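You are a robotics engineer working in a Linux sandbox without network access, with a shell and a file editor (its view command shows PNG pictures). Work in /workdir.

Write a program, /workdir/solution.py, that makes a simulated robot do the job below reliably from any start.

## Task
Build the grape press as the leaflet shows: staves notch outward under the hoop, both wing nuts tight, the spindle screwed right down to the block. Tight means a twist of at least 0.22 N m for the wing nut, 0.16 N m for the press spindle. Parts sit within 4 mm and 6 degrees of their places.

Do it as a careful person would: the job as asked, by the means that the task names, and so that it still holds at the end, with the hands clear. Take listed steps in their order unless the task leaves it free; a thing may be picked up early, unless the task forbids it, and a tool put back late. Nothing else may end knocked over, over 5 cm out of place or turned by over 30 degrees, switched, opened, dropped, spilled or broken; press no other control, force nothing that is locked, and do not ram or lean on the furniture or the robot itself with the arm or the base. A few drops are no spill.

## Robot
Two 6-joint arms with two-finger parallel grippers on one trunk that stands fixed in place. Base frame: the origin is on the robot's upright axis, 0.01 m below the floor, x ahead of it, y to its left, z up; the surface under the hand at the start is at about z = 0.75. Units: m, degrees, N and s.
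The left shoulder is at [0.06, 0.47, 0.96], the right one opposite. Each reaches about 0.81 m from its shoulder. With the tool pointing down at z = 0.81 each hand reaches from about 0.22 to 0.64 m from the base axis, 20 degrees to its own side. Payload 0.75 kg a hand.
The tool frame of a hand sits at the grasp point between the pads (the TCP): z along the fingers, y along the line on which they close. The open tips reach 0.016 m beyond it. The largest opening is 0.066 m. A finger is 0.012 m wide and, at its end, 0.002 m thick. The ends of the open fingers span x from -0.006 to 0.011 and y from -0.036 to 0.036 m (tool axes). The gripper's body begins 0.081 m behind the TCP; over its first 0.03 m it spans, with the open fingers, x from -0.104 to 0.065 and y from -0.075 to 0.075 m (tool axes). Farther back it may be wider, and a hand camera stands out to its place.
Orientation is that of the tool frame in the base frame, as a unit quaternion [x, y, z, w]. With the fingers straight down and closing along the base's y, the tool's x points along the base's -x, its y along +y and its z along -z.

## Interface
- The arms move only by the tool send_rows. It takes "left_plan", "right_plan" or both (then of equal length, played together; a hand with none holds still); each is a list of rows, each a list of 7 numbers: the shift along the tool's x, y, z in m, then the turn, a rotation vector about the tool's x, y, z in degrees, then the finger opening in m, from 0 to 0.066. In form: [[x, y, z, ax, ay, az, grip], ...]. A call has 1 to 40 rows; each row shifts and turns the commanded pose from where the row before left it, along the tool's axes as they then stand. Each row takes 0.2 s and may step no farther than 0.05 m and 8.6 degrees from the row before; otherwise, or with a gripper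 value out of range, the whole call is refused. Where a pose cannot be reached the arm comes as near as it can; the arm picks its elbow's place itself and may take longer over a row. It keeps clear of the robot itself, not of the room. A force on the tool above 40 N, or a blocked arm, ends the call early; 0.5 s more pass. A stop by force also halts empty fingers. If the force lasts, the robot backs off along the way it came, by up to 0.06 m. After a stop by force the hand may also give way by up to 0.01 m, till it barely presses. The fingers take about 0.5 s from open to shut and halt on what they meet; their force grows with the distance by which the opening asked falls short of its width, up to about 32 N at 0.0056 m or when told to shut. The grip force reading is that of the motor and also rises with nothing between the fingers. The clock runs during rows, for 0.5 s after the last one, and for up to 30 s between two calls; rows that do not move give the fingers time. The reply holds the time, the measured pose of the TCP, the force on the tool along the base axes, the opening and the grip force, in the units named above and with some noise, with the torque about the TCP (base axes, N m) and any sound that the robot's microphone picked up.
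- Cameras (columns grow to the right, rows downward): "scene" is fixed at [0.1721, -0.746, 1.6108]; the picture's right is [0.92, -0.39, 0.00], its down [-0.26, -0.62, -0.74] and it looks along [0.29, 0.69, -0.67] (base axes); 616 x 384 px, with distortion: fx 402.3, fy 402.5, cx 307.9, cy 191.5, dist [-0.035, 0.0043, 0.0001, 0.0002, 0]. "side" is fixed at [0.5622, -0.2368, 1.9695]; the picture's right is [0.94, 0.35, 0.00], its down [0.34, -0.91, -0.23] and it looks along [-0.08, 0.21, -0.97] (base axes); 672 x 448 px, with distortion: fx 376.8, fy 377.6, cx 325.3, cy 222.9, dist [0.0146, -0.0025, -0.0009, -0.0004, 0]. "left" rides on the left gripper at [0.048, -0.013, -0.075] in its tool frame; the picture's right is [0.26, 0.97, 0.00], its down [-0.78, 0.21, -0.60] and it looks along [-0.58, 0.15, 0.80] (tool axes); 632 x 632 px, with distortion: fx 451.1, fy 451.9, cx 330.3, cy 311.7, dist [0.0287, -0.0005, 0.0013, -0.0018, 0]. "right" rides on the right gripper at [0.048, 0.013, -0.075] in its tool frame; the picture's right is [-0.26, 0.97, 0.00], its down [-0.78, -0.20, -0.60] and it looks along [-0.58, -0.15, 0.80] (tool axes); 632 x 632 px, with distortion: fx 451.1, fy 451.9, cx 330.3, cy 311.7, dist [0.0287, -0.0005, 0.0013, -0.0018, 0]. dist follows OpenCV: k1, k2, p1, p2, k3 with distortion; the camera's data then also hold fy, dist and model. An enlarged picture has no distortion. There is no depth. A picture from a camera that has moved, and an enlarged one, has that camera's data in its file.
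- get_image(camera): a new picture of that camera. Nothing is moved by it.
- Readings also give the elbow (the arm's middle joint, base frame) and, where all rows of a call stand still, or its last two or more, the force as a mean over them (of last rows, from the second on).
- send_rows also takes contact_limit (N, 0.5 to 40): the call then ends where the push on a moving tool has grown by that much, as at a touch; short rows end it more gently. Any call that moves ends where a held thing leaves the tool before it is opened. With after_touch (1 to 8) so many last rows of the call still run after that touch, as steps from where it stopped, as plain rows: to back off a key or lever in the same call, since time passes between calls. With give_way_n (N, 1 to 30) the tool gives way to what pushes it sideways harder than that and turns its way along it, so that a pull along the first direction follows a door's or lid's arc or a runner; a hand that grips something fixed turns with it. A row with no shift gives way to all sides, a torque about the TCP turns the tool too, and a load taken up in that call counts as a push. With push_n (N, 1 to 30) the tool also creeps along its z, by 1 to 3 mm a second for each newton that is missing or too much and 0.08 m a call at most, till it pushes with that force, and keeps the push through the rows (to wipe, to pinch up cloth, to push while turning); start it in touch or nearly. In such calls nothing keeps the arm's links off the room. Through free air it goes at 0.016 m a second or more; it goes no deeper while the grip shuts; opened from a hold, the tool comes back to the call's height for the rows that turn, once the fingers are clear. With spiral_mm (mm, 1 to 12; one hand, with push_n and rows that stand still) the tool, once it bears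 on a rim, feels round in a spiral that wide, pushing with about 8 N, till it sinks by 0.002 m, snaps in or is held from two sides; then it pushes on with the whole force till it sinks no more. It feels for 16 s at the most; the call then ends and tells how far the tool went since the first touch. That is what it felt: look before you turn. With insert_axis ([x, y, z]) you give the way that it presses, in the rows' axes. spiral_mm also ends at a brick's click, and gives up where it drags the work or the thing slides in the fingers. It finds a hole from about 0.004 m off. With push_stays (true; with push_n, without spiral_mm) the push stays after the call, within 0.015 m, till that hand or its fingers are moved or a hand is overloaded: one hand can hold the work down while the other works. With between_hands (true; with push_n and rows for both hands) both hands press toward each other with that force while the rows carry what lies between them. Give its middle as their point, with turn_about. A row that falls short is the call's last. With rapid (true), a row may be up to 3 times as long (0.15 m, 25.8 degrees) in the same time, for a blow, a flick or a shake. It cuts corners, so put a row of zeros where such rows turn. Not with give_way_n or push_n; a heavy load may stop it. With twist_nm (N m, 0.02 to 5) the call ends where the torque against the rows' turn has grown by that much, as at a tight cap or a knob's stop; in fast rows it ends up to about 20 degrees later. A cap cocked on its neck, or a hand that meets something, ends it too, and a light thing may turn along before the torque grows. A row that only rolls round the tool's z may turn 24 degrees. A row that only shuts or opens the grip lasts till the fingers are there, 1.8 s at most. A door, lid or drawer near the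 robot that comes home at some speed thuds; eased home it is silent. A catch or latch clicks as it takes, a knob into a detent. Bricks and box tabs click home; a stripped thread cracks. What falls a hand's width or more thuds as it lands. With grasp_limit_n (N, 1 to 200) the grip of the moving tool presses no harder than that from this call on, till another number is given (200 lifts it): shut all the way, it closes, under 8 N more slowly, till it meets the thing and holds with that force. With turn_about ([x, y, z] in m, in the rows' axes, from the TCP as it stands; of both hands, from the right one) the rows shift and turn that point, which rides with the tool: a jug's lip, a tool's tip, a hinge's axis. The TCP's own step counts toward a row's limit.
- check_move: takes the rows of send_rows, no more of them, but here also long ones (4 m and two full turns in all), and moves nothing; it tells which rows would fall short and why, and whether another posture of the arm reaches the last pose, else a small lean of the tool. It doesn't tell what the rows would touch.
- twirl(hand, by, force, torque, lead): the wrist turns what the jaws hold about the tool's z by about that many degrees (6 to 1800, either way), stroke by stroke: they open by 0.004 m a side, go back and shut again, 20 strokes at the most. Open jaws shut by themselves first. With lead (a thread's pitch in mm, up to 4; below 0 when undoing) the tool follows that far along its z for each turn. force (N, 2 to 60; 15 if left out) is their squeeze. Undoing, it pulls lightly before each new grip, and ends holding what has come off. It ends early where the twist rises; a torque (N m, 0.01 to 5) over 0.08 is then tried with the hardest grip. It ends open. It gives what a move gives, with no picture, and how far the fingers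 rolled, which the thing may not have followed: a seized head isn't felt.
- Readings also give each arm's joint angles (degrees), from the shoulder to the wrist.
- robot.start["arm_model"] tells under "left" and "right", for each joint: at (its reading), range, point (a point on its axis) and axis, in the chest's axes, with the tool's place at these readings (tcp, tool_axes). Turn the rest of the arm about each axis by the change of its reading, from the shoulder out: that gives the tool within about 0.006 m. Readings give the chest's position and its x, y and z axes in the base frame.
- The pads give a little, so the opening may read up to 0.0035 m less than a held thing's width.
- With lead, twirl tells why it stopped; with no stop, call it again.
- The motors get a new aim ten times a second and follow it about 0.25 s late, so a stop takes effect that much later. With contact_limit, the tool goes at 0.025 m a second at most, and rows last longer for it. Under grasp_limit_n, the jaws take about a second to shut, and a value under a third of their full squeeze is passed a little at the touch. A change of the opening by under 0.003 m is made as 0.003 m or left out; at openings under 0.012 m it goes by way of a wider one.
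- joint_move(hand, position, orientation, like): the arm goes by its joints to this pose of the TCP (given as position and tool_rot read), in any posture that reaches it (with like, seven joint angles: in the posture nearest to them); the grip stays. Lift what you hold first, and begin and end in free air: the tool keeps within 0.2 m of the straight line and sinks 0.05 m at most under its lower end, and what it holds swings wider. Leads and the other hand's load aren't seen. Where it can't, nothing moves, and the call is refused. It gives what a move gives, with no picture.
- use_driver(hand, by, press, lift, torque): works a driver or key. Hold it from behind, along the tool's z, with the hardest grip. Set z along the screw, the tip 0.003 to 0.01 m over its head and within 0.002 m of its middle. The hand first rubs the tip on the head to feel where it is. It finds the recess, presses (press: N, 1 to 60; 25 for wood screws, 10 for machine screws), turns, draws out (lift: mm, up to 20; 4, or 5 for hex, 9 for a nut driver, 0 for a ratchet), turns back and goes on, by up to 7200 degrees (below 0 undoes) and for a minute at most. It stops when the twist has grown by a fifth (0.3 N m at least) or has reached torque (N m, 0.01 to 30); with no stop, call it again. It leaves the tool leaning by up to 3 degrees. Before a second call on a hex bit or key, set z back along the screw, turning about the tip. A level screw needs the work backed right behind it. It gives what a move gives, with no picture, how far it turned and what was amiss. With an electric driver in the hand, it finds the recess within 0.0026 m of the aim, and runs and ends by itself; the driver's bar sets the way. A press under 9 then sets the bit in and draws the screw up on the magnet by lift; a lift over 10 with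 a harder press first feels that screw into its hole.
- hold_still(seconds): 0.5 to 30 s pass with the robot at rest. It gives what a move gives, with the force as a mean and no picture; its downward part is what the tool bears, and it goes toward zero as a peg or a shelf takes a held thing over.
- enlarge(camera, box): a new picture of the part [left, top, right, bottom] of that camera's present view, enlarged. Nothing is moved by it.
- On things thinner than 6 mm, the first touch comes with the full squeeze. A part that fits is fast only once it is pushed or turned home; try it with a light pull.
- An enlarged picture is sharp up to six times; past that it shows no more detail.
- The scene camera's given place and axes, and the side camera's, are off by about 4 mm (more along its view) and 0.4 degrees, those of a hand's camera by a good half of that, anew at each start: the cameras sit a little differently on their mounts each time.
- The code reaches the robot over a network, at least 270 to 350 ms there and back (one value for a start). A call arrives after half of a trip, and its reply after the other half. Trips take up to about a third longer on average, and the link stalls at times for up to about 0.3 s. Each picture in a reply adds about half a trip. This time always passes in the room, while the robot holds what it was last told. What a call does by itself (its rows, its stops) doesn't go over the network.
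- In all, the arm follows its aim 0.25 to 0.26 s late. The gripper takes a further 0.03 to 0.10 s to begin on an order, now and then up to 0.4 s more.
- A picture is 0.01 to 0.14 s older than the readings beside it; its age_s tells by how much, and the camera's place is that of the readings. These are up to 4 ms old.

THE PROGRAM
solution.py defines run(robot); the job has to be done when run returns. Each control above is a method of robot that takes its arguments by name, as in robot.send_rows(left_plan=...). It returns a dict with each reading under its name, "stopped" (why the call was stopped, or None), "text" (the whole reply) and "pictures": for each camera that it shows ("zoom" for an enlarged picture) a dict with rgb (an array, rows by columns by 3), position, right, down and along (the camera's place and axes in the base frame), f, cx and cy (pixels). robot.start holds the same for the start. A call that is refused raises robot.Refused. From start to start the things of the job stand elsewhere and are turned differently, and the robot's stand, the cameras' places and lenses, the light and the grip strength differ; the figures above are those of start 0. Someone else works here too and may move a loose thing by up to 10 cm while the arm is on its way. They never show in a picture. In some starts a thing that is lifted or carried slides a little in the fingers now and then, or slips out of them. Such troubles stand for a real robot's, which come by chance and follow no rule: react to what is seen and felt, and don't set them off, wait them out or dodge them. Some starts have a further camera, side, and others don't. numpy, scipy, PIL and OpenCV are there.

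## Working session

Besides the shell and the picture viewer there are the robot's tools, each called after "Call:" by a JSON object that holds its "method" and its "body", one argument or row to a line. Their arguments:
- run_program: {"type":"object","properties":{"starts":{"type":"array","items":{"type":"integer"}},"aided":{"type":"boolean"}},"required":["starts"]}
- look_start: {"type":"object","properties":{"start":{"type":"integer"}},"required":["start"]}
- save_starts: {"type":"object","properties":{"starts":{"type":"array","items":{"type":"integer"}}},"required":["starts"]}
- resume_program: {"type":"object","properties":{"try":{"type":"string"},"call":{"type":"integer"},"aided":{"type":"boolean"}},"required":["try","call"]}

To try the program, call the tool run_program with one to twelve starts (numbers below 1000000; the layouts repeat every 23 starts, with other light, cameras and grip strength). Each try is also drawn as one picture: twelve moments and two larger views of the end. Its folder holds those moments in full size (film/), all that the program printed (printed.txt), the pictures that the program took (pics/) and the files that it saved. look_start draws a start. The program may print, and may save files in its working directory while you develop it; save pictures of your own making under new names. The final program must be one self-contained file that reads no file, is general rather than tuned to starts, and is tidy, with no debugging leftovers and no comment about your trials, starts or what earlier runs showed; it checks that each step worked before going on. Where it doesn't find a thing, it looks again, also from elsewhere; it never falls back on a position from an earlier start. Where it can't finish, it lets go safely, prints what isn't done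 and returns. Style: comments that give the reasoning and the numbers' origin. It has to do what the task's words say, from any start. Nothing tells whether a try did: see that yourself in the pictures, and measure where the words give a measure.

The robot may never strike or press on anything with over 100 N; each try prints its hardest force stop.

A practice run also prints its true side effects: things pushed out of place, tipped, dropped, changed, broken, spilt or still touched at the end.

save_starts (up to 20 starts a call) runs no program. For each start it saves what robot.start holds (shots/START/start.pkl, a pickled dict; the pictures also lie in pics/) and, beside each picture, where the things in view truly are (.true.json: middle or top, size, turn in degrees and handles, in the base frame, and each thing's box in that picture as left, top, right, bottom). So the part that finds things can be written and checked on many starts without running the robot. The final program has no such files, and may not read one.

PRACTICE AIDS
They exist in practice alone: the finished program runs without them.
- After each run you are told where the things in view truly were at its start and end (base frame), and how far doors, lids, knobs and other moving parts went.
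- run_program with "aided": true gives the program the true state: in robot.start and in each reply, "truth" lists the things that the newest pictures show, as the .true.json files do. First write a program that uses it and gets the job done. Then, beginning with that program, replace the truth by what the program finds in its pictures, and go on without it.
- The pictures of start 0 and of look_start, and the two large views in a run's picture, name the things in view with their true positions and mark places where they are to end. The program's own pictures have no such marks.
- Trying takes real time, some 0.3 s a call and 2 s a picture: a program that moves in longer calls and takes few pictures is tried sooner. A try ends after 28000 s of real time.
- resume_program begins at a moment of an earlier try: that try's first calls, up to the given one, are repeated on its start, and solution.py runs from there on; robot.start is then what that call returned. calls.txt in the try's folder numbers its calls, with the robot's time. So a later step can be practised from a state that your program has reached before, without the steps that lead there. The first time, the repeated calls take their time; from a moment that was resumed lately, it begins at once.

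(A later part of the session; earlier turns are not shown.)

View /tmp/m.png

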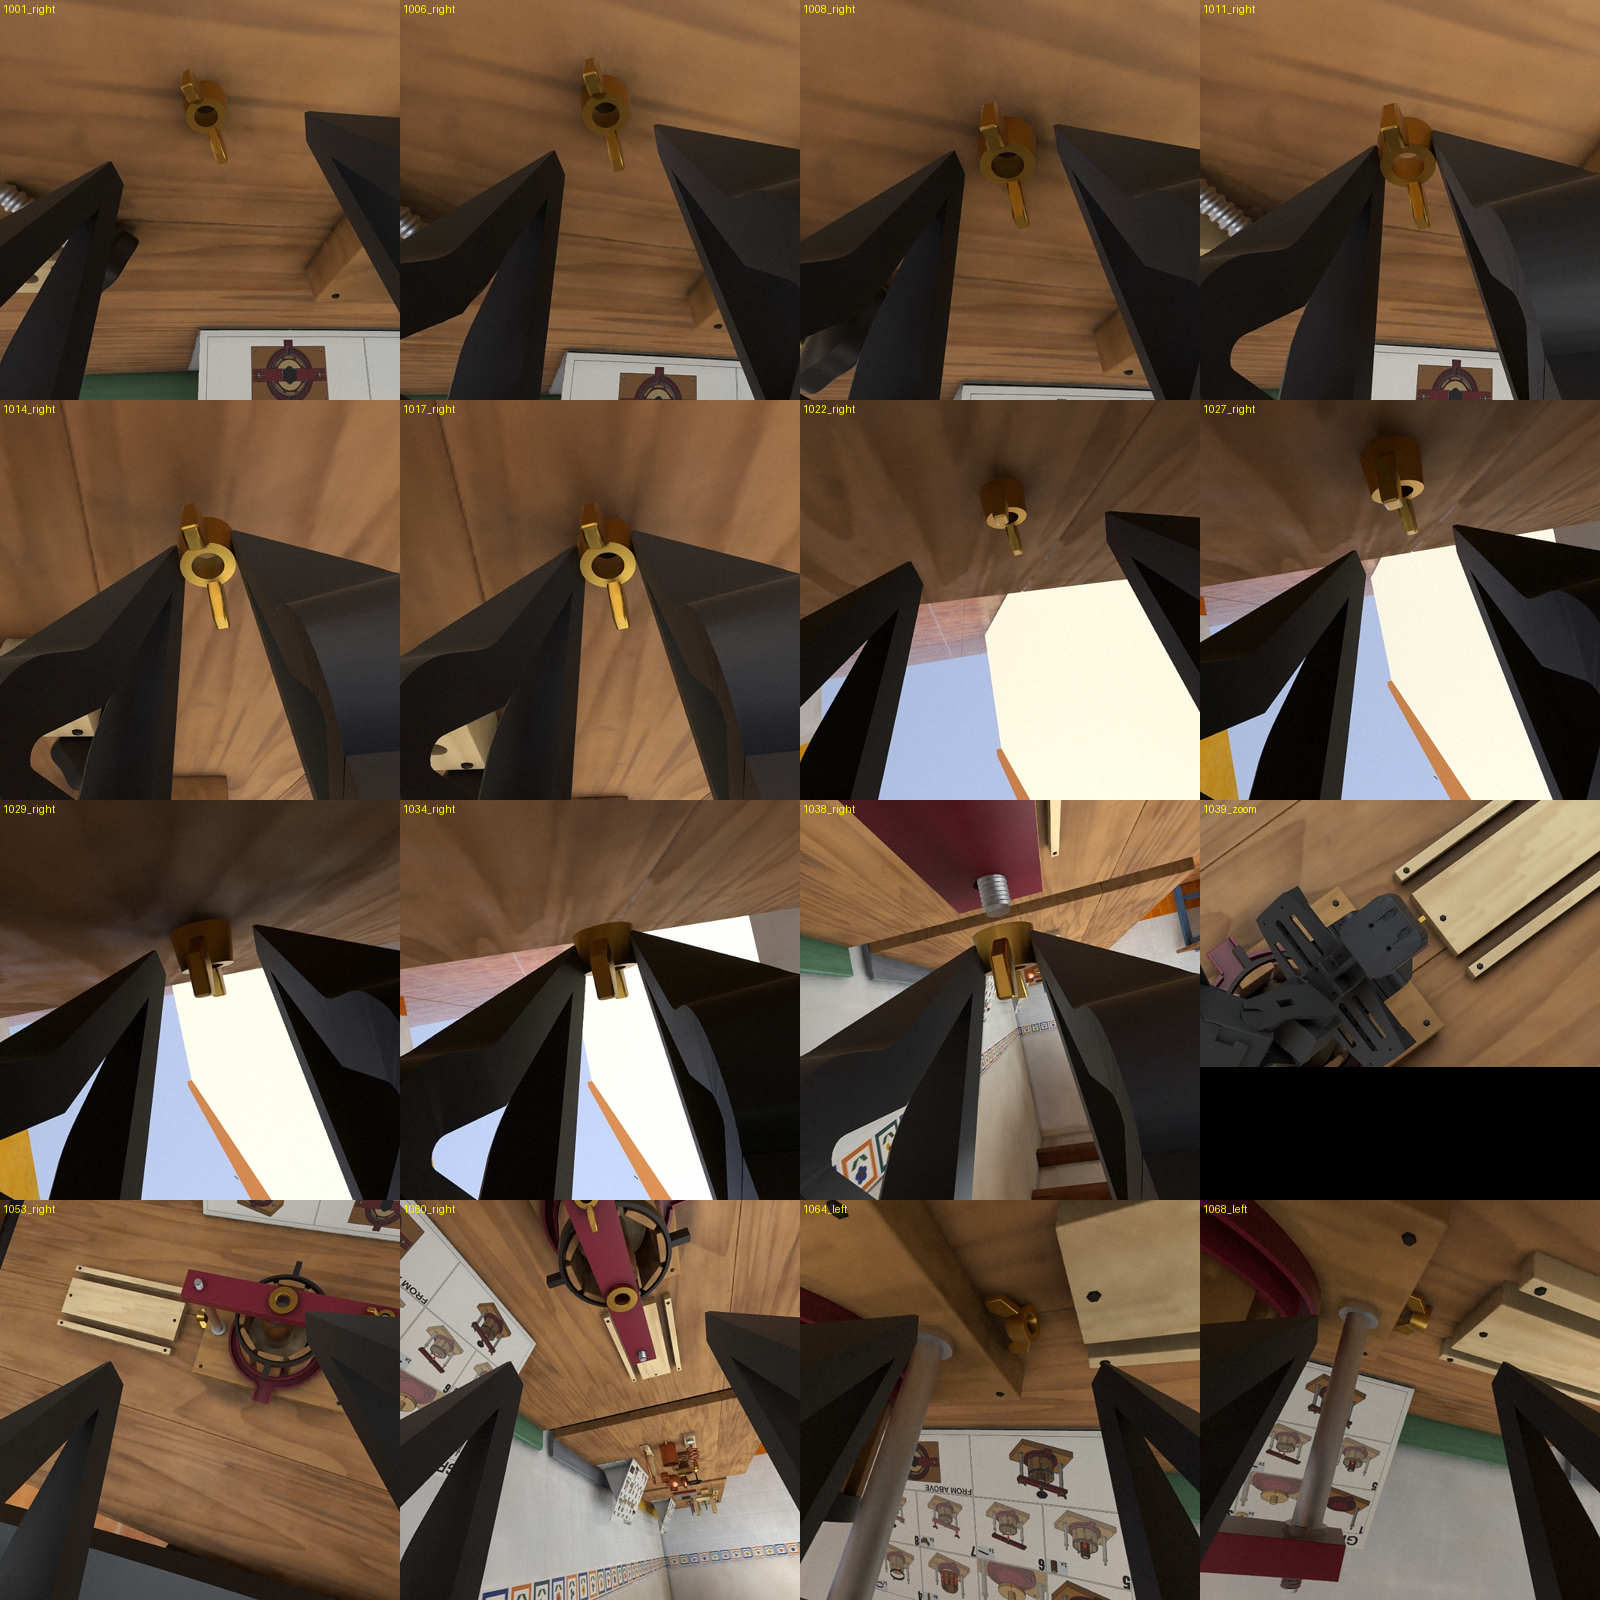

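```bash
cd /workdir && cat src/p4_plan.py
```

```text
# ---------------------------------------------------------------------------------------------
# Planning. Costs have no unit: about 1 is "a little awkward", infinite is "can't be done".
# ---------------------------------------------------------------------------------------------

AMPLE = 25  # room enough for fast moves, in which the soft arm is off its path by up to 15 mm
RUNG = 15  # between the heights of a way up
REGRASP_COST = 8
TABLE_EDGE, TABLE_SIDE = 230, 540  # a thing is on the table from this x on, and this far to either side of the press
COLUMN = shift(np.outer(np.arange(0, 151, 25), Z))  # the hand comes and goes from straight above
STEPS_UP = COLUMN[:2]  # all that counts where nothing overhangs


def room(points, things, slack=0):
    """For each thing (row) and each set of points (column), their distance less some slack, up to AMPLE."""
    out = np.full((len(things), len(points)), float(AMPLE))
    points, slack = np.float32(points), np.broadcast_to(slack, points.shape[:2])
    low, high = points.min((0, 1)), points.max((0, 1))
    for gaps, thing in zip(out, things):
        mesh = thing.kind.mesh
        if norm(thing.middle - np.clip(thing.middle, low, high)) < mesh.radius + AMPLE + slack.max():
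            local = apply(np.float32(inv(thing.pose)), points)
            x, y, z = np.moveaxis(abs(local - np.float32(mesh.middle)) - np.float32(mesh.half), -1, 0)
            near = np.maximum(np.maximum(x, y), z) < AMPLE + slack
            apart = np.min([distance(solid, *local[near].T) for solid in thing.kind.solids], 0)
            if thing.kind is STAVE and thing.seat is not None:
                apart += 4  # loose in its pocket, its top gives way by that much to a fingertip
            np.minimum.at(gaps, np.nonzero(near)[0], apart - slack[near])
    return out


def slack_of(hand):
    """The room that dots of the hand need: behind the fingertips they stand farther apart, and a wrong angle tells more."""
    return np.clip(0.07 * (16 - hand[:, 2]), 0, 6)


def strain(joints, give=0):
    """The cost of postures near a straight elbow or wrist, or near the end of the shoulder's or the roll's range."""
    _, shoulder, elbow, _, wrist, roll = np.moveaxis(joints, -1, 0)
    excess = [(shoulder - 66) / 2, (62 - elbow) / 7, (35 - wrist) / 12, (12 - wrist) / 1.5, (abs(roll) - 145) / 15]
    return np.where(in_reach(joints, give), (np.maximum(excess, 0) ** 2).sum(0), np.inf)


def crowding(gap):
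    return np.where(gap > 1, (5 / np.maximum(gap, 1)) ** 2, np.inf)


def exposure(places):
    """The cost of handling things near the table's edge: a stave that slips bounces as far as 150 mm."""
    return np.maximum(TABLE_EDGE + 170 - places[..., 0], 0) / 25


def grasp_cost(arm, tools, kg=0, give=0):
    """The cost of pinching from above, best with a level closing line, and of lifting; obstacles aside."""
    cost = np.full(tools.shape[:-2], np.inf)
    fair = (tools[..., 2, 2] < -0.1 + 0.02 * give) & (abs(tools[..., 2, 1]) < 0.45)
    fair &= norm(apply(tools, np.negative(LINKS[5])) - arm.shoulder, axis=-1) < 640  # saves time
    if fair.any():
        # The camera sees a held thing best from below the fingers, with the tool leaning by some 30 degrees.
        tilt = np.degrees(np.arctan2(-tools[fair][:, 2, 0], -tools[fair][:, 2, 2]))
        joints = arm.solve(tools[fair])
        heavy = np.maximum(arm.burden(joints, kg) - (STALL - 1), 0) / 0.3
        bent = np.maximum(joints[:, 4] - 90, 0) / 9  # the wrist bends on as the hand rises
        cost[fair] = strain(joints, give) + np.square([(tilt - 30) / 35, 4 * tools[fair][:, 2, 1], heavy, bent]).sum(0)
        for balk in arm.balks:
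            cost[fair] += 20 * (abs(joints - balk) < [3, 6, 12, 20, 15, 20]).all(-1)
    return cost


@functools.cache
def grasps_of(kind):
    """Tool poses in a thing's frame, all round each pinch where the fingers are clear of it, their widths and costs."""
    found = []
    for (point, line, width, cost, bite), sign in itertools.product(kind.pinches, (1, -1)):
        frame = shift(point) @ yaw(heading(sign * line) - 90) @ turn(90 * sign * line[2] * X)
        step = 2.5 if cost >= REGRASP_COST else 7.5  # a last resort serves where reach is tight
        tools = frame @ aimed(ORIGIN, 0, np.arange(-180, 180, step)) @ shift(bite * Z)
        clear = room(apply(tools, finger_dots(width + STRADDLE)), [Thing(kind, np.eye(4))])[0] > 0
        found += [(tool, width, cost) for tool in tools[clear]]
    return [np.array(column) for column in zip(*found)]


def raised(arm, tool, foot, heights):
    """Tool poses that have a point of the tool, the foot of what it holds, so much higher.

    Where the elbow would have to straighten, the tool leans back about that point: a degree gains some 4 mm.
    """
    wrist, shoulder = apply(tool, np.negative(LINKS[5])), arm.shoulder + arm.faults[:3]
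    leans = turn(np.outer(np.arange(0, 25, 0.25), apply(yaw(heading(wrist - shoulder)), -Y)), apply(tool, foot))
    rises = np.multiply.outer(heights, Z)
    stretch = norm(apply(leans, wrist) + rises[..., None, :] - shoulder, axis=-1)
    return shift(rises) @ leans[np.maximum(stretch, max(587, norm(wrist - shoulder) + 1)).argmin(-1)] @ tool


def way_up(arm, tool, foot=TIP):
    """Joint readings that raise the tool rung by rung. High up, where leaning no longer helps, the shoulder lifts on."""
    joints = arm.solve(raised(arm, tool, foot, np.arange(20) * RUNG))
    last = int(np.cumprod((in_reach(joints, 8) & (joints[:, 2] > min(joints[0, 2], 39) - 2))[1:]).sum())
    joints[last:] = joints[last]
    joints[last:, 1] -= np.arange(20 - last) * np.degrees(RUNG / norm(place_of(tool) - arm.shoulder))
    return joints


def drawn_in(arm, lengths):
    """Tool poses that are so much nearer to the shoulder than now, at the same height."""
    return shift(np.outer(lengths, apply(yaw(heading(arm.shoulder - place_of(arm.tool))), X))) @ arm.tool


# One carry: the tool's pose in the thing's frame, the pinch's width, the thing's pose once it is
# pinched, where it is to go, and whether that is a goal rather than a spot on the table.
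Carry = namedtuple('Carry', 'cost arm grasp width start target final')


def straddle(thing, carry):
    """The opening with which the fingers come down round a thing; where they stand askew to it, a wider one."""
    if np.allclose(carry.start, thing.pose):
        return carry.width + STRADDLE
    openings = carry.width + STRADDLE + np.arange(0, 40, 4)
    gaps = room(apply(carry.start @ carry.grasp, list(map(finger_dots, openings))), [thing])[0]
    return openings[(gaps >= min(gaps.max(), 5)).argmax()]


class Scene:
    """What stands where, and which moves that leaves."""

    def __init__(self, arms, base):
        self.arms, self.base, self.things = arms, base, [base]
        self.table, self.stand = base.pose[2, 3], Thing(STAND, np.eye(4))
        self.weak_grip = False  # whether it has proved too weak to hold the hoop out by a lug

    def others(self, *left_out):
        held = [arm.held for arm in self.arms]
        return [thing for thing in (*self.things, self.stand) if thing not in left_out and thing not in held]

    def bodies(self, *left_out):
        return [thing.body for thing in self.others(self.stand, *left_out)]

    def unseated(self, kind):
        return [thing for thing in self.things if thing.kind is kind and thing.seat is None]

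    def at_press(self, thing, margin=5):
        return (abs(apply(inv(self.base.pose), thing.middle)[:2]) - margin < [85, 130]).all()

    def missing(self, kind):
        return STOCK.get(kind, 1) - sum(thing.kind is kind for thing in self.things)

    def elbow_room(self, arm, joints):
        """For each posture, the room round the forearm."""
        return room(apply(arm.frames(joints)[2], FOREARM), self.others(), FOREARM_RADIUS).min(0)

    def leeway(self, arm, joints):
        """For each posture, the room round forearm, open hand and what it holds."""
        dots = [arm.hand(arm.gap), apply(arm.in_hand, arm.held.kind.dots)] if arm.held else [arm.hand(WIDE_OPEN)]
        points = apply(arm.frames(joints)[5], np.concatenate(dots))
        return np.min([*room(points, self.others()), self.elbow_room(arm, joints), points[..., 2].min(1) - self.table], 0)

    def route(self, arm, tool):
        """Joint readings that take the arm to a tool pose: up as far as needed, across, and down."""
        up, down = (way_up(arm, end, place_of(arm.in_hand) if arm.held else TIP) for end in (arm.tool, tool))
        # Along the way the arm needs to be no freer than it ever gets above its ends.
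        free = [self.leeway(arm, way) for way in (up, down)]
        needed = min(AMPLE, *(gaps.max() for gaps in free)) - 2
        first, last = (np.flatnonzero(gaps > needed)[::2] for gaps in free)
        heights = [arm.frames(way)[5, :, 2, 3] for way in (up, down)]
        for i, j in sorted(itertools.product(first, last), key=lambda pair: sum(pair) + max(pair)):
            if arm.held and heights[0][i] < heights[1][j] - RUNG and i < first[-1]:
                continue  # a loaded shoulder falls behind, so it does its lifting first
            across = sweep([up[i], down[j]], arm)
            if self.leeway(arm, np.linspace(up[i], down[j], 2 * len(across))).min() > needed - 1:
                return np.concatenate([up[1:i + 1], across, down[:j][::-1]])
        return np.concatenate([up[1:], sweep([up[-1], ALOFT, down[-1]], arm), down[-2::-1]])

    def way_in(self, arm):
        """Joint readings that slide the held thing over the table till it is near enough for the shoulder to lift.

        The way is sought on a grid of steps round the shoulder, towards it, and about the fingertips.
        """
        kind = arm.held.kind
        if arm.burden(arm.joints, kind.kg) < LIFTABLE:
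            return []
        swivels, start = inv(arm.tool) @ yaw(np.arange(-50, 51, 5), apply(arm.tool, TIP)) @ arm.tool, (20, 0, 10)
        tools = yaw(np.arange(-20, 21), arm.shoulder)[:, None, None] @ drawn_in(arm, np.arange(16) * 12)[:, None] @ swivels
        joints, dots = arm.solve(tools), np.concatenate([arm.hand(arm.gap), apply(arm.in_hand, kind.dots)])
        aside, burdens = abs((tools @ arm.in_hand)[..., 1, 3] - self.base.pose[1, 3]), arm.burden(joints, kind.kg)
        unseen = in_reach(joints, 8) & (aside < max(aside[start] + 5, TABLE_SIDE))
        unseen &= joints[..., 2] > min(arm.joints[2] - 1, 60)

        def gap(cell):  # raised a little, so that what the thing lies on does not count
            return room(apply(above(tools[cell], 8), dots)[None], self.others()).min()

        def effort(cell):
            return norm(np.subtract(cell, start) * [1, 1, 2.5])

        ways, rim, needed, unseen[start] = {start: []}, [start], min(gap(start) - 2, 5), False
        while rim and burdens[cell := min(rim, key=effort)] > LIFTABLE:
            rim.remove(cell)
            near = np.argwhere(unseen & (abs(joints - joints[cell]).max(-1) < 25))
            for step in map(tuple, near[abs(near - cell).max(1) == 1]):
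                unseen[step] = False
                if gap(step) > needed:
                    ways[step] = ways[cell] + [joints[step]]
                    rim.append(step)
        return ways[min(ways, key=lambda cell: max(burdens[cell], LIFTABLE) + effort(cell) / 500)]

    def reach_costs(self, kind, poses):
        """The cost of each grasp (last axis) for each arm with a thing at each pose (first axis), on a bare table.

        In place of a pose there may be a row of them, one for each grasp.
        """
        tools = poses.reshape(len(poses), -1, 4, 4) @ grasps_of(kind)[0]
        costs = np.stack([grasp_cost(arm, tools, kind.kg) for arm in self.arms])
        for arm, cost in zip(self.arms, costs):
            fair = np.isfinite(cost)
            cost[fair] += np.where(arm.lowest(tools[fair]) > self.table + 6, 0, np.inf)
        return costs.swapaxes(0, 1)

    def first_pinches(self, thing):
        """For each arm and grasp: the cost of taking a thing where it is, and its pose once it is pinched.

        A thin part or a lying stave that no hand can face squarely is pinched askew, and swivels to fit the fingers.
        """
        grasps, widths, _ = grasps_of(thing.kind)
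        tips, angles = apply(thing.pose @ grasps, TIP), np.arange(-40, 41, 10)
        poses = shift(tips) @ yaw(angles)[:, None] @ shift(-tips) @ thing.pose
        swivels = widths < (35 if thing.kind is STAVE and lean(thing.pose) > 45 else 15)
        askew = np.where(swivels, REGRASP_COST + abs(angles[:, None, None]) / 4, np.inf)
        askew[angles == 0] = 0
        costs = self.reach_costs(thing.kind, poses) + askew
        return costs.min(0), poses[costs.argmin(0), np.arange(len(grasps))]

    def obstacle_cost(self, arm, opening, tool, others):
        hand = arm.hand(opening)
        points, slack = apply(COLUMN @ tool, hand), slack_of(hand)
        if (points[0, :, 2] - slack).min() < self.table - 0.5:
            return np.inf
        return float(crowding(min(room(points, others, slack).min(), self.elbow_room(arm, arm.solve(tool[None]))[0] / 2)))

    def spots(self, thing, like=None):
        """Poses on free patches of the table, within easy reach, in which a thing can be set down.

        like: a pose whose lean it is to have there, though it may not stay so.
        """
        places = np.array([(x, self.base.pose[1, 3] + y, self.table + 10)
                           for x in range(290, 600, 30) for y in range(-480, 481, 30)])
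        size = norm(thing.kind.mesh.corners[:, :2], axis=1).max() + (25 if thing.kind is SPINDLE else 0)
        disc = np.concatenate([apply(yaw(np.arange(0, 360, 15)), r * X) for r in np.linspace(5, size + 30, 5)])
        gaps = [room(places[:, None] + rings, self.others(thing)).min(0) for rings in (disc * size / (size + 30), disc)]
        reach = norm([places - arm.shoulder for arm in self.arms], axis=2)
        cost = crowding(gaps[0] / 3) + crowding(gaps[1] + 30) * 50 + exposure(places - size * X)
        chosen = []
        for wanted in (reach.max(0), reach[0], reach[1]) * 2:  # handy for both arms, for the left, for the right
            best = np.argmin(cost + ((wanted - 480) / 80) ** 2)
            if np.isfinite(cost[best]):
                chosen.append(places[best] - 10 * Z)
            cost = np.where(norm(places - places[best], axis=1) < 70, np.inf, cost)
        rests = thing.rests if like is None else [grounded(thing.kind.mesh, like)]
        turns = yaw(np.arange(0, 360 if lean(np.array(rests)).max() > 10 else thing.kind.period or 1, 15))
        return np.array([shift(place) @ way @ rest for place in chosen for way in turns for rest in rests]
                        ).reshape(-1, 4, 4)

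    def plan(self, thing, goals, goal_costs=0, limit=np.inf, regrasps=0):
        """The first carry of the cheapest way, with up to so many regrasps, to get a thing to a goal; or None.

        Costs start out without obstacles; those of the best way are filled in until it stays the best.
        """
        if not len(goals):
            return None
        kind, others, first_spot = thing.kind, self.others(thing), 1 + len(goals)
        grasps, widths, doubts = grasps_of(kind)
        doubts = doubts + 40 * (widths == LUG) * self.weak_grip
        poses = np.concatenate([thing.pose[None], goals] + ([self.spots(thing)] if regrasps else []))
        first, starts = self.first_pinches(thing)
        cost, checked = np.concatenate([first[None], self.reach_costs(kind, poses[1:])]) + doubts / 2, set()
        for k, arm in enumerate(self.arms):
            if arm.held is thing:  # the grasp it has is a sure one: it costs half, and may pass the limits a little
                checked.add((0, k, len(grasps)))
                grasps, widths = np.concatenate([grasps, inv(arm.in_hand)[None]]), np.r_[widths, arm.gap]
                cost = np.pad(cost[1:], [(1, 0), (0, 0), (0, 1)], constant_values=np.inf)
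                cost[:, k, -1] = np.r_[0, grasp_cost(arm, poses[1:] @ grasps[-1], kind.kg, 6) / 2]
        cost[1:first_spot] += np.reshape(goal_costs, (-1, 1, 1))
        cost[1:] += exposure(place_of(poses[1:]))[:, None, None] / 2
        if kind in (NUT, SPINDLE) and np.allclose(place_of(goals), place_of(goals[0])):
            # The goals are turns about a thread, and the first stroke must be long for it to catch.
            blocked = [np.roll(cost[1:first_spot], k, 0) > 7 for k in range(len(goals) // 3 + 1)]
            cost[1:first_spot] += 20 * np.maximum.accumulate(blocked).mean(0) ** 2
        while True:
            # What is still to pay once the thing is at a pose, with no regrasp left, with one, and so on.
            to_pay = [np.r_[np.inf, np.zeros(len(goals)), np.full(len(poses) - first_spot, np.inf)][:, None, None]]
            for _ in range(regrasps):
                onward = (cost[first_spot:] + (cost + to_pay[-1]).min(0)).min((1, 2), keepdims=True)
                to_pay.append(np.concatenate([to_pay[0][:first_spot], REGRASP_COST + onward]))
            nodes, stop = [], 0
            while not 0 < stop < first_spot:
                start, total = stop, cost[stop] + cost + to_pay.pop()
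                if total.min() >= limit:
                    return None
                stop, k, g = np.unravel_index(total.argmin(), total.shape)
                if not nodes:
                    carry = Carry(total.min(), self.arms[k], grasps[g], widths[g],
                                  thing.pose if self.arms[k].held else starts[k, g], poses[stop], stop < first_spot)
                nodes += [(start, k, g), (stop, k, g)]
            if checked.issuperset(nodes):
                return carry
            for stop, k, g in set(nodes) - checked:
                arm, pose, opening = self.arms[k], poses[stop], widths[g] + (LET_GO if stop < first_spot else STRADDLE)
                if stop == 0:
                    pose, opening = carry.start, straddle(thing, carry)
                    before, after = room(apply(np.array([thing.pose, pose]), kind.dots), others).T
                    if (after < np.minimum(before - 0.5, 3)).any():  # it would swivel into something
                        cost[0, k, g] = np.inf
                elif kind is SPINDLE and stop < first_spot:
                    opening = WIDE_OPEN  # to rise past its knob
                hand = arm.hand(opening)
                coming = room(apply(STEPS_UP @ pose @ grasps[g], hand), [Thing(kind, poses[stop])], slack_of(hand) / 2)
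                cost[stop, k, g] += self.obstacle_cost(arm, opening, pose @ grasps[g], others)
                if coming.min() < -0.5 and g < len(doubts):  # the hand would brush the thing itself
                    cost[stop, k, g] = np.inf
            checked.update(nodes)

    def can_take(self, thing, *gone):
        """Whether a hand could carry a thing off, were some others gone."""
        scene = Scene(self.arms, self.base)
        scene.things = self.others(self.stand, *gone)
        return bool(scene.plan(thing, scene.spots(thing)))

    def pushes(self, thing, angle, moves):
        """Ways to push a thing along with the fingertips: the arm, the fingers' opening, and a tool pose for each move."""
        dots, ahead, others = apply(thing.pose, thing.kind.dots), apply(yaw(angle), X), self.others(thing)
        along, aside, up = apply(yaw(-angle), dots - thing.middle).T
        heel, hooked = dots[(along + abs(aside) + up / 2).argmin()], thing.kind is HOOP
        way, tilt, roll = grid(np.arange(0, 360, 7.5), np.arange(-20, 66, 2.5), [0, -30, 30])
        tilts = np.outer(np.linspace(1, 0.7 if hooked else 1, len(moves)), tilt)
        if hooked:  # it is drawn from within, and leaning fingers that come down on its wall wedge it the right way
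            heel = place_of(thing.pose) + 63 * ahead + 7 * Z
        # Two fingertips side by side keep it from veering; shut ones fit into narrower gaps.
        for opening, behind, arm in itertools.product((20, 0), (10, 22), self.arms):
            tools = moves[:, None] @ aimed(heel - behind * ahead + 5 * Z, way, tilts) @ yaw(roll, TIP)
            askew = abs(tools[0, :, :3, 1] @ ahead) + abs(tools[0, :, 2, 1])
            cost = strain(arm.solve(tools)).max(0) / 6 + (tilt / 50) ** 2 + opening / 4 * askew
            cost[arm.lowest(tools[0]) < self.table + 6] = np.inf
            for k in np.argsort(cost)[:min(np.sum(cost < 5), 120)]:
                if ((hooked or room(apply(STEPS_UP @ tools[0, k], arm.hand(opening)), [thing]).min() > 2)
                        and all(self.obstacle_cost(arm, opening, tool, others) < 10 for tool in tools[:, k])):
                    yield arm, opening, tools[:, k]

    def plan_shove(self, thing):
        """A short push, best towards the robot, after which a hand can take a thing; and its pose then."""
        if thing.kind is BEAM and abs(lean(thing.pose) - 90) < 30:  # pushed near its top edge, it falls flat
            angle = heading(-thing.pose[:3, 2])
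            for push in self.pushes(thing, angle, shift(apply(yaw(angle), [(0, 0, 22), (20, 0, 24), (50, 0, 26)]))):
                return *push, thing.pose
        relief, handy = Relief(self.table, self.bodies(thing)), [350, np.clip(thing.middle[1], -300, 300), self.table]
        cost = {(length, angle): norm(thing.middle + apply(yaw(angle), length * X) - handy) + 1.1 * length
                for length in (40, 80, 120) for angle in range(0, 360, 15)}
        for length, angle in sorted(cost, key=cost.get):
            moves = shift(np.outer(np.arange(0, length + 21, 20), apply(yaw(angle), X)))
            poses = relief.drop(thing.kind, thing.pose, moves[:-1])[0] @ thing.pose
            ends = apply(poses[[0, -1]], thing.kind.dots)[..., 0].min(1)
            # It must not run into anything, nor get near the table's edge.
            if np.diff(poses[:, 2, 3]).max() < 3 and ends[1] > min(ends[0], TABLE_EDGE + 20):
                push = next(self.pushes(thing, angle, moves), None)
                if push and self.can_take(Thing(thing.kind, poses[-1]), thing):
                    return *push, poses[-1]
        raise Trouble(f'no hand can get at the {thing.kind.name}')

    def pocket_costs(self, pockets):
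        """For each set of filled pockets (as bits), the cost of filling each of the others next.

        Staves that are in get in the hand's way at the other pockets, so the order matters.
        """
        staves = [Thing(STAVE, pocket, pocket) for pocket in pockets]
        fixed = [thing for thing in self.things if thing.kind is not STAVE]
        grasps, widths, doubts = grasps_of(STAVE)
        loose = self.unseated(STAVE)
        # A grasp that few staves offer where they stand has to be got on a free spot.
        at_once = np.sort(self.reach_costs(STAVE, np.array([thing.pose for thing in loose])), 0)[:3].max(0)
        fetch = np.minimum(at_once, REGRASP_COST + self.reach_costs(STAVE, self.spots(loose[0])).min(0))
        filled = (np.arange(256)[:, None] >> np.arange(8)) % 2 == 1
        step = np.full((256, 8), 1000.0)
        costs = self.reach_costs(STAVE, pockets) + fetch + doubts
        for k, arm, g in np.argwhere(np.isfinite(costs)):
            hand = self.arms[arm].hand(widths[g] + LET_GO)
            gaps = room(apply(STEPS_UP @ pockets[k] @ grasps[g], hand), staves + fixed, slack_of(hand)).min(1)
            gap = np.minimum(np.where(filled, gaps[:8], AMPLE).min(1), gaps[8:].min())
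            step[:, k] = np.minimum(step[:, k], costs[k, arm, g] + crowding(gap - 1.5))  # they won't stand dead straight
        rest, choices = np.zeros(256), np.zeros((256, 8))
        for bits in range(254, -1, -1):
            later = np.where(filled[bits], np.inf, rest[bits | 1 << np.arange(8)])
            rest[bits] = (step[bits] + later).min()
            choices[bits] = later + 3 * (step[bits] + later)  # weighted, so that no handy stave lures it off the best order
        return choices - choices.min(1, keepdims=True)

    def viewpoints(self, arm, body, near):
        """Tool poses from which the hand's camera sees a body: one close to it and to a posture, then from other sides."""
        mesh, pose = body
        point = apply(pose, mesh.middle)
        ways = heading(point - arm.shoulder) + np.arange(-160, 161, 20)
        away, way, tilt = grid([0, 40, 90, 160], ways, np.arange(-10, 71, 10))
        tools = gazing(arm, point, max(140, 2.2 * mesh.radius + 50) + away, way, tilt)
        joints = arm.solve(tools)
        cost = strain(joints) / 2 + away / 50 + ((tilt - 25) / 30) ** 2 + abs(joints - near).max(1) / 40
        sights = place_of(tools @ arm.mount) - point
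        blockers = [thing for thing in self.others() if norm(thing.middle - point) > 10]
        while np.isfinite(cost).any():
            k = cost.argmin()
            cost[k] = np.inf
            sight = point + np.outer(np.linspace(0.15, 1, 24), sights[k])
            if room(sight[None], blockers).min() > 3 and self.leeway(arm, way_up(arm, tools[k])[:11:2]).min() >= AMPLE - 1:
                yield tools[k]
                cost += 8 * np.maximum(sights @ sights[k] / norm(sights, axis=1) / norm(sights[k]) - 0.3, 0)


def gazing(arm, point, away, way, tilt):
    """Tool poses with a point so far from the camera, in the upper half of its picture, clear of the fingers."""
    seen = apply(arm.mount, np.multiply.outer(away, [0, -0.27, 0.96]))
    return aimed(point, way, tilt) @ shift(TIP - seen)
```

```bash
cd /workdir && ls dev/*.py | tr '\n' ' '; cat dev/plantest.py; cat dev/py
```

```text
dev/base0.py dev/build.py dev/core.py dev/dm.py dev/drytest.py dev/ed.py dev/findtest.py dev/g0.py dev/holdtest.py dev/kin.py dev/mont.py dev/off.py dev/plantest.py dev/pv.py dev/stands.py dev/svtest.py dev/t1.py dev/t2.py dev/t3.py dev/tools.py dev/top.py dev/v0.py dev/x1.py dev/x2.py dev/x3.py "dry run of the planner: plantest.py what seed layouts...   (what: letters of psHbBnS; F = each stave falls once)"
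from off import *
def middle_of(k,p): d=apply(p,k.mesh.corners);return (d.min(0)+d.max(0))/2
Arm.travel=Arm.follow=Arm.settle=lambda *a,**k:True
class Dry(Builder):
    def __init__(s,n,seed):
        s.rng=rng=np.random.default_rng([n,seed]);L=pickle.load(open('layouts.pkl','rb'))[n%23];M=pickle.load(open('stands.pkl','rb'))[n];st=pickle.load(open('/workdir/shots/0/start.pkl','rb'))
        s.arms=[Arm(Fake(st),h) for h in('left','right')];P=M@L['press'];s.scene=sc=Scene(s.arms,Thing(BASE,P));s.out=[];s.fall=0
        for a in s.arms:
            a.joints=PARKED+0.
            if seed: a.faults[:12]=rng.normal(size=12)*[1,1,1,.1,.1,.2,.4,.5,.5,2,2,2]
        sc.things+=[Thing(RACK,P@shift([0,310,0])),Thing(HOLDER,P@shift([55,-345,0]))]
        for t in L['things']:
            if t['name'] in('leaflet','copper coil'): continue
            k=KINDS[t['name']];c=np.r_[apply(M,np.array(t['centre'])*1000)[:2],sc.table];t['yaw']+=heading(M[:3,0])
            if k is not SPINDLE: sc.things.append(Thing(k,shift(c)@yaw(t['yaw']+(90 if k in(HOOP,BEAM) else 0))))
            elif t['centre'][2]*1000-sc.table>30: sc.things.append(Thing(k,P@shift([55,-345,0])))
            else:
                ps=[shift(c-middle_of(k,p)*[1,1,0])@p for p in yaw(rng.uniform(0,360,60))@k.rests[0]]
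                sc.things.append(Thing(k,max(ps,key=lambda p:min(0,room(apply(p,k.dots)[None],sc.things).min()))))
        ls=[Thing(LEAFLET,P@shift([x,y,0])) for x in(190,205,225) for y in(-50,0,-100,-75,-25)]
        sc.things.append(max(ls,key=lambda l:min(8,min(room(apply(t.pose,t.kind.dots)[None],[l]).min() for t in sc.things))))
    def inspect(s,arm,thing,near):
        if next(s.scene.viewpoints(arm,thing.body,near),None) is None: s.out.append('NOVIEW')
    def take(s,thing,c):
        a=c.arm;sw=round(heading((c.start@inv(thing.pose))[:3,0]));width=c.width;a.joints=q=a.solve(c.start@c.grasp);a.held,a.in_hand,a.gap=thing,inv(c.grasp),width;r=a.solve(c.target@c.grasp)
        w=s.scene.way_in(a);b=a.burden(w[-1] if w else q,thing.kind.kg)
        s.out.append(f"{thing.kind.name.split()[-1][:2]}{a.name[0].upper()}{width:.0f}{'>%d'%(c.target[0,3]/10) if not c.final else '='+str(round(heading((inv(s.scene.base.pose)@c.target)[:3,0])/45)%8) if thing.kind is STAVE else ''}"+(f'~{sw}' if sw else '')+(f'[e{q[2]:.0f}]' if q[2]<50 else '')+(f'[E{r[2]:.0f}]' if r[2]<50 else '')+(f'[b{b:.1f}]' if b>3.7 else '')+(f'[w{len(w)} {(w[-1]-q).round()}]' if w else ''))
        if s.fall and thing.kind.name in s.fall and not hasattr(thing,'fell'):
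            thing.fell=1;a.held=None;k=thing.kind
            for _ in range(200):
                i=s.rng.integers(1,len(k.rests));p=shift(np.r_[thing.middle[:2]+s.rng.normal(size=2)*30,s.scene.table])@yaw(s.rng.uniform(0,360))@k.rests[i]
                for h in (0,18):
                    g=room(apply(above(p,h),k.dots)[None],s.scene.others(thing)).min()
                    if -.5<g<(1 if h else 99): thing.pose=above(p,h);s.out.append(f'FELL{i}');raise Lost(thing)
    def find_again(s,*a): pass
    def shove(s,t):
        _,p=s.scene.plan_shove(t);s.out.append(f'SHOVE{(place_of(p)-place_of(t.pose))[:2].round()}');t.pose=p;raise Lost(t)
    def set_down(s,arm,spot): s.put(arm,spot,0);arm.held=None
    def put(s,arm,seat,depth): arm.held.pose=seat;arm.joints=arm.solve(seat@inv(arm.in_hand));return True
    def start_nut(s,arm,seat):
        s.put(arm,seat,0);s.out.append(f'sw{s.swings(arm,arm.held,yaw(WAYS[0],place_of(seat))@arm.tool,6)[0]}');return True
    def release(s,arm,*a): arm.held=None
    def leave(s,arm,fall=0): arm.held.pose=above(arm.held.pose,-fall);arm.held=None
    def screw_down(s,th):
        arm=st=None;A=[]
        for i in range(5):
            arm,st,a=s.best_stroke(th,arm,st,False);th.pose=th.pose@yaw(-a);A.append(a)
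        s.out.append(f'turn{np.mean(A):.0f}')
if __name__=='__main__':
  for n in [int(a) for a in sys.argv[3:]] or range(23):
    j=Dry(n,int(sys.argv[2]));t=time.time();sc=j.scene;P=sc.base.pose;w=sys.argv[1];j.fall='oak stave pressing block'*('F' in w)
    done={PLATE:[P@shift(TRAY_TOP*Z)],STAVE:j.upright(36*Z,45)@shift(STAVE_RADIUS*X),HOOP:[P@shift(117*Z)],BLOCK:[P@shift(65.4*Z)],BEAM:[P@shift(COLLAR_TOP*Z)],NUT:P@shift([[0,105,181.3],[0,-105,181.3]]),SPINDLE:[]}
    for c,f,k in zip('psHbBnS',(j.lay_plate,j.stand_staves,j.slip_on_hoop,j.stand_block,j.lay_beam,j.screw_on_nuts,j.screw_in_spindle),done):
        try:
            if c in w: f();continue
        except Trouble as e:
            j.out.append(f'**{str(e)[:16]}**')
            for a in j.arms: a.held=None
        for th,p in zip([x for x in sc.things if x.kind is k],done[k]): th.pose=th.seat=p
    print(n,place_of(P)[:2].round(),f'{time.time()-t:.0f}s',' '.join(j.out),flush=True)
#!/bin/bash
cd /workdir/dev; PYTHONPATH=/workdir/dev:$PYTHONPATH OMP_NUM_THREADS=1 python3 "$@"
```

```bash
cd /workdir && sed -n '/^# The parts/,$p' src/p1_shapes.py | head -150; grep -n "BASE =\|NUT =\|RACK =" src/*.py; cat dev/off.py
```

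```text
src/p1_shapes.py:308:BASE = Kind('press base', base_mesh(),
src/p1_shapes.py:341:NUT = Kind('wing nut', nut_mesh(), [tube(0, 10, 0, 12.7), box(-20.6, 20.6, -2.2, 2.2, 8, 22.5)], 180, OCHRE,
src/p1_shapes.py:349:RACK = Kind('stave rack', Mesh([cuboid(*span, -125, 125, 1, RACK_HIGH) for span in RACK_BARS]),
"offline helpers"
import sys,pickle,glob,os,time,json
sys.path.insert(0,'/workdir/dev')
from core import *
import core
from mont import mont
np.set_printoptions(suppress=True,linewidth=200,precision=2)
def draw(v,bodies,others=(),k=1,col=(0,255,0),im=None):
    if im is None:
        im=v.rgb.copy();im[v.free==0,2]|=96;im=cv2.resize(im,None,fx=k,fy=k,interpolation=cv2.INTER_CUBIC)
    if len(bodies):
        p,n=v.outline(bodies,others,4/k)
        for u in (v.project(p)+.5)*k-.5: im[int(round(u[1])),int(round(u[0]))]=col
    return im
def load(run):
    "list of (call, kwargs, state, picture)"
    run='/workdir/runs/'+run
    L=pickle.load(open(run+'/log.pkl','rb'));fs=sorted((f for f in glob.glob(run+'/pics/*.png') if not os.path.basename(f).startswith('000')),key=lambda f:int(os.path.basename(f).split('_')[0]))
    P=[];last={}
    if L[0][2]['clock']>1: fs=fs[len(L[0][2]['pictures']):]
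    for n,k,q,i in L:
        last.update(q)
        for c,p in q.get('pictures',{}).items():
            if n=='start': continue
            p.update(file=fs[len(P)] if len(P)<len(fs) else None,cam=k['camera'],zoom=c=='zoom',state=dict(last),call=i);P.append(p)
    return L,P
def pic(p): return {**p,'rgb':cv2.imread(p['file'])[...,::-1].copy()}
class Fake:
    def __init__(s,start): s.start=start
    def get_image(s,camera): return {'pictures':{camera:pic(s.p)}}
def handview(arm,p):
    arm.robot=Fake(None);arm.robot.p=p;arm.read(p['state']);return arm.look()
class Run:
    "views of a run with the calibration of one of its checkpoints"
    def __init__(s,run,ck=None):
        s.L,s.P=load(run);cks=sorted(glob.glob(f'/workdir/runs/{run}/ck_*.pkl'),key=lambda f:int(f.split('_')[-1][:-4]))
        s.ck=pickle.load(open(cks[-1] if ck is None else f'/workdir/runs/{ck}.pkl' if isinstance(ck,str) else f'/workdir/runs/{run}/ck_{ck}.pkl','rb'))
        st=pickle.load(open('/workdir/shots/0/start.pkl','rb'));s.arms={h:Arm(Fake(st),h) for h in('left','right')}
        for a,x in zip(s.arms.values(),s.ck['arms']): a.faults=x['faults'];a.mount=x['mount'];a.sightings=x['sightings']
        s.base=s.ck['things'][0]['pose'];s.truth=s.L[0][2].get('truth')
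    def view(s,call):
        p=[p for p in s.P if p['call']==call][0]
        if p['cam'] in s.arms and not p['zoom']: return handview(s.arms[p['cam']],p)
        v=View(pic(p));v.pose=s.ck['job']['fixes'][p['cam']]@v.pose;return v
def show(ims,cols=3,w=640,out='/tmp/m.png'):
    ims=[cv2.resize(i,(w,int(i.shape[0]*w/i.shape[1])),interpolation=cv2.INTER_AREA) if i.shape[1]!=w else i for i in ims];rows=[]
    for k in range(0,len(ims),cols):
        r=ims[k:k+cols];h=max(i.shape[0] for i in r);row=np.zeros((h,w*cols,3),np.uint8)
        for j,i in enumerate(r): row[:i.shape[0],j*w:j*w+w]=i
        rows.append(row)
    cv2.imwrite(out,np.vstack(rows)[...,::-1])
def fitparams(make,p,views,reaches=(8,5,3,2,2),sd=None):
    "make(p,k) -> (bodies,others) for view k; Gauss-Newton on edges, by finite differences of nearest edge"
    p=np.array(p,float);p0=p.copy();sd=np.full(len(p),20.) if sd is None else np.array(sd,float)
    def ends(b): return np.concatenate([m.edges[:,:2]@q[:3,:3].T+q[:3,3] for m,q in b])
    for reach in reaches:
        Js=[];os_=[];cs=[]
        for k,v in enumerate(views):
            b,o=make(p,k);pts,n=v.outline(b,o,5)
            if not len(pts): continue
            off,c=v.match(pts,n,reach);E=ends(b);d=E[:,1]-E[:,0]
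            t=np.clip(((pts[:,None]-E[:,0])*d).sum(2)/((d*d).sum(1)+1e-9),0,1);e=norm(E[:,0]+t[...,None]*d-pts[:,None],axis=2).argmin(1);t=t[np.arange(len(e)),e][:,None]
            J=[]
            for i in range(len(p)):
                E2=ends(make(p+np.eye(len(p))[i]*.05,k)[0]);J.append(((v.project(E2[e,0]*(1-t)+E2[e,1]*t)-v.project(E[e,0]*(1-t)+E[e,1]*t))*n).sum(1)/.05)
            Js.append(np.array(J).T);os_.append(off);cs.append(c)
        J,off,c=map(np.concatenate,(Js,os_,cs));s=np.zeros(len(p))
        for _ in range(6):
            m=off-J@s;W=J.T*c/(1+(4*m/reach)**2);s=np.linalg.solve(W@J+np.diag(1/sd**2),W@off-(p-p0)/sd**2)
        p=p+s
    print('sup',np.mean(c*(abs(m)<1)).round(2),'p',p,'sd',np.sqrt(np.diag(inv(W@J+np.diag(1/sd**2)))));return p
KINDS={k.name:k for k in vars(core).values() if isinstance(k,Kind)}
def survey_of(run):
    V=[]
    for d in pickle.load(open(f'/workdir/runs/{run}/views.pkl','rb')):
        v=View.__new__(View);v.__dict__.update(d);v.open=v.telling=v.free;v.edges=None;v.maps={};v.image=np.log(cv2.GaussianBlur(np.float32(v.rgb),(0,0),.8)+60);V.append(v)
    r=Run(run);T=[Thing(k,shift([t['centre'][0]*1000,t['centre'][1]*1000,r.base[2,3]])@yaw(t['yaw']+(90 if k in(HOOP,BEAM) else 0))@k.rests[0]) for t in r.truth for k in [KINDS.get(t['name'])] if k and k.pinches]
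    for a in r.arms.values(): a.joints=PARKED+[0,1.,.2,0,0,0]
    for v in V[:-12]: v.blockers=r.arms['left'].bodies()+r.arms['right'].bodies()
    return V,r,T
def things_of(r): return [Thing(KINDS[t['kind']],t['pose'],t['seat']) for t in r.ck['things']]
def file_of(r,call): return [p['file'] for p in r.P if p['call']==call][0]
def job_of(r):
    j=Builder.__new__(Builder);j.arms=list(r.arms.values());T=things_of(r);j.scene=Scene(j.arms,T[0]);j.scene.things=T;j.__dict__.update(r.ck['job']);return j
def survey_job(run,call,r=None):
    "job and views of the survey that ended at a call"
    r=r or Run(run);d=pickle.load(open(f'/workdir/runs/{run}/sv_{call}.pkl','rb'));j=job_of(r)
    T=[Thing(KINDS[n],p,s) for n,p,s in d['things']];j.scene=Scene(j.arms,T[0]);j.scene.things=T;V=[]
    for x in d['views']:
        p=[p for p in r.P if p['call']==x['call']][0];v=View(pic(p));v.pose=x['pose'];v.free=v.open=v.telling=cv2.imdecode(x['free'],0);v.cam=p['cam'];v.call=x['call']
        if p['zoom']:
            for a in j.arms: a.read(p['state'])
            v.blockers+=j.arms[0].bodies()+j.arms[1].bodies()
        V.append(v)
    truth=[]
    for n,k,q,i in r.L:
        if d['views'][0]['call']<=i<=call:
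            for t in q.get('truth') or []:
                if not any(u['name']==t['name'] and norm(np.subtract(u['centre'],t['centre']))<.004 for u in truth): truth.append(t)
    return j,V,truth,d['points']
def unknown(j,truth):
    return [t for t in truth if t['name'] in KINDS and KINDS[t['name']].pinches and not any(h.kind.name==t['name'] and norm(h.middle-np.array(t['centre'])*1000)<22 for h in j.scene.things)]
```

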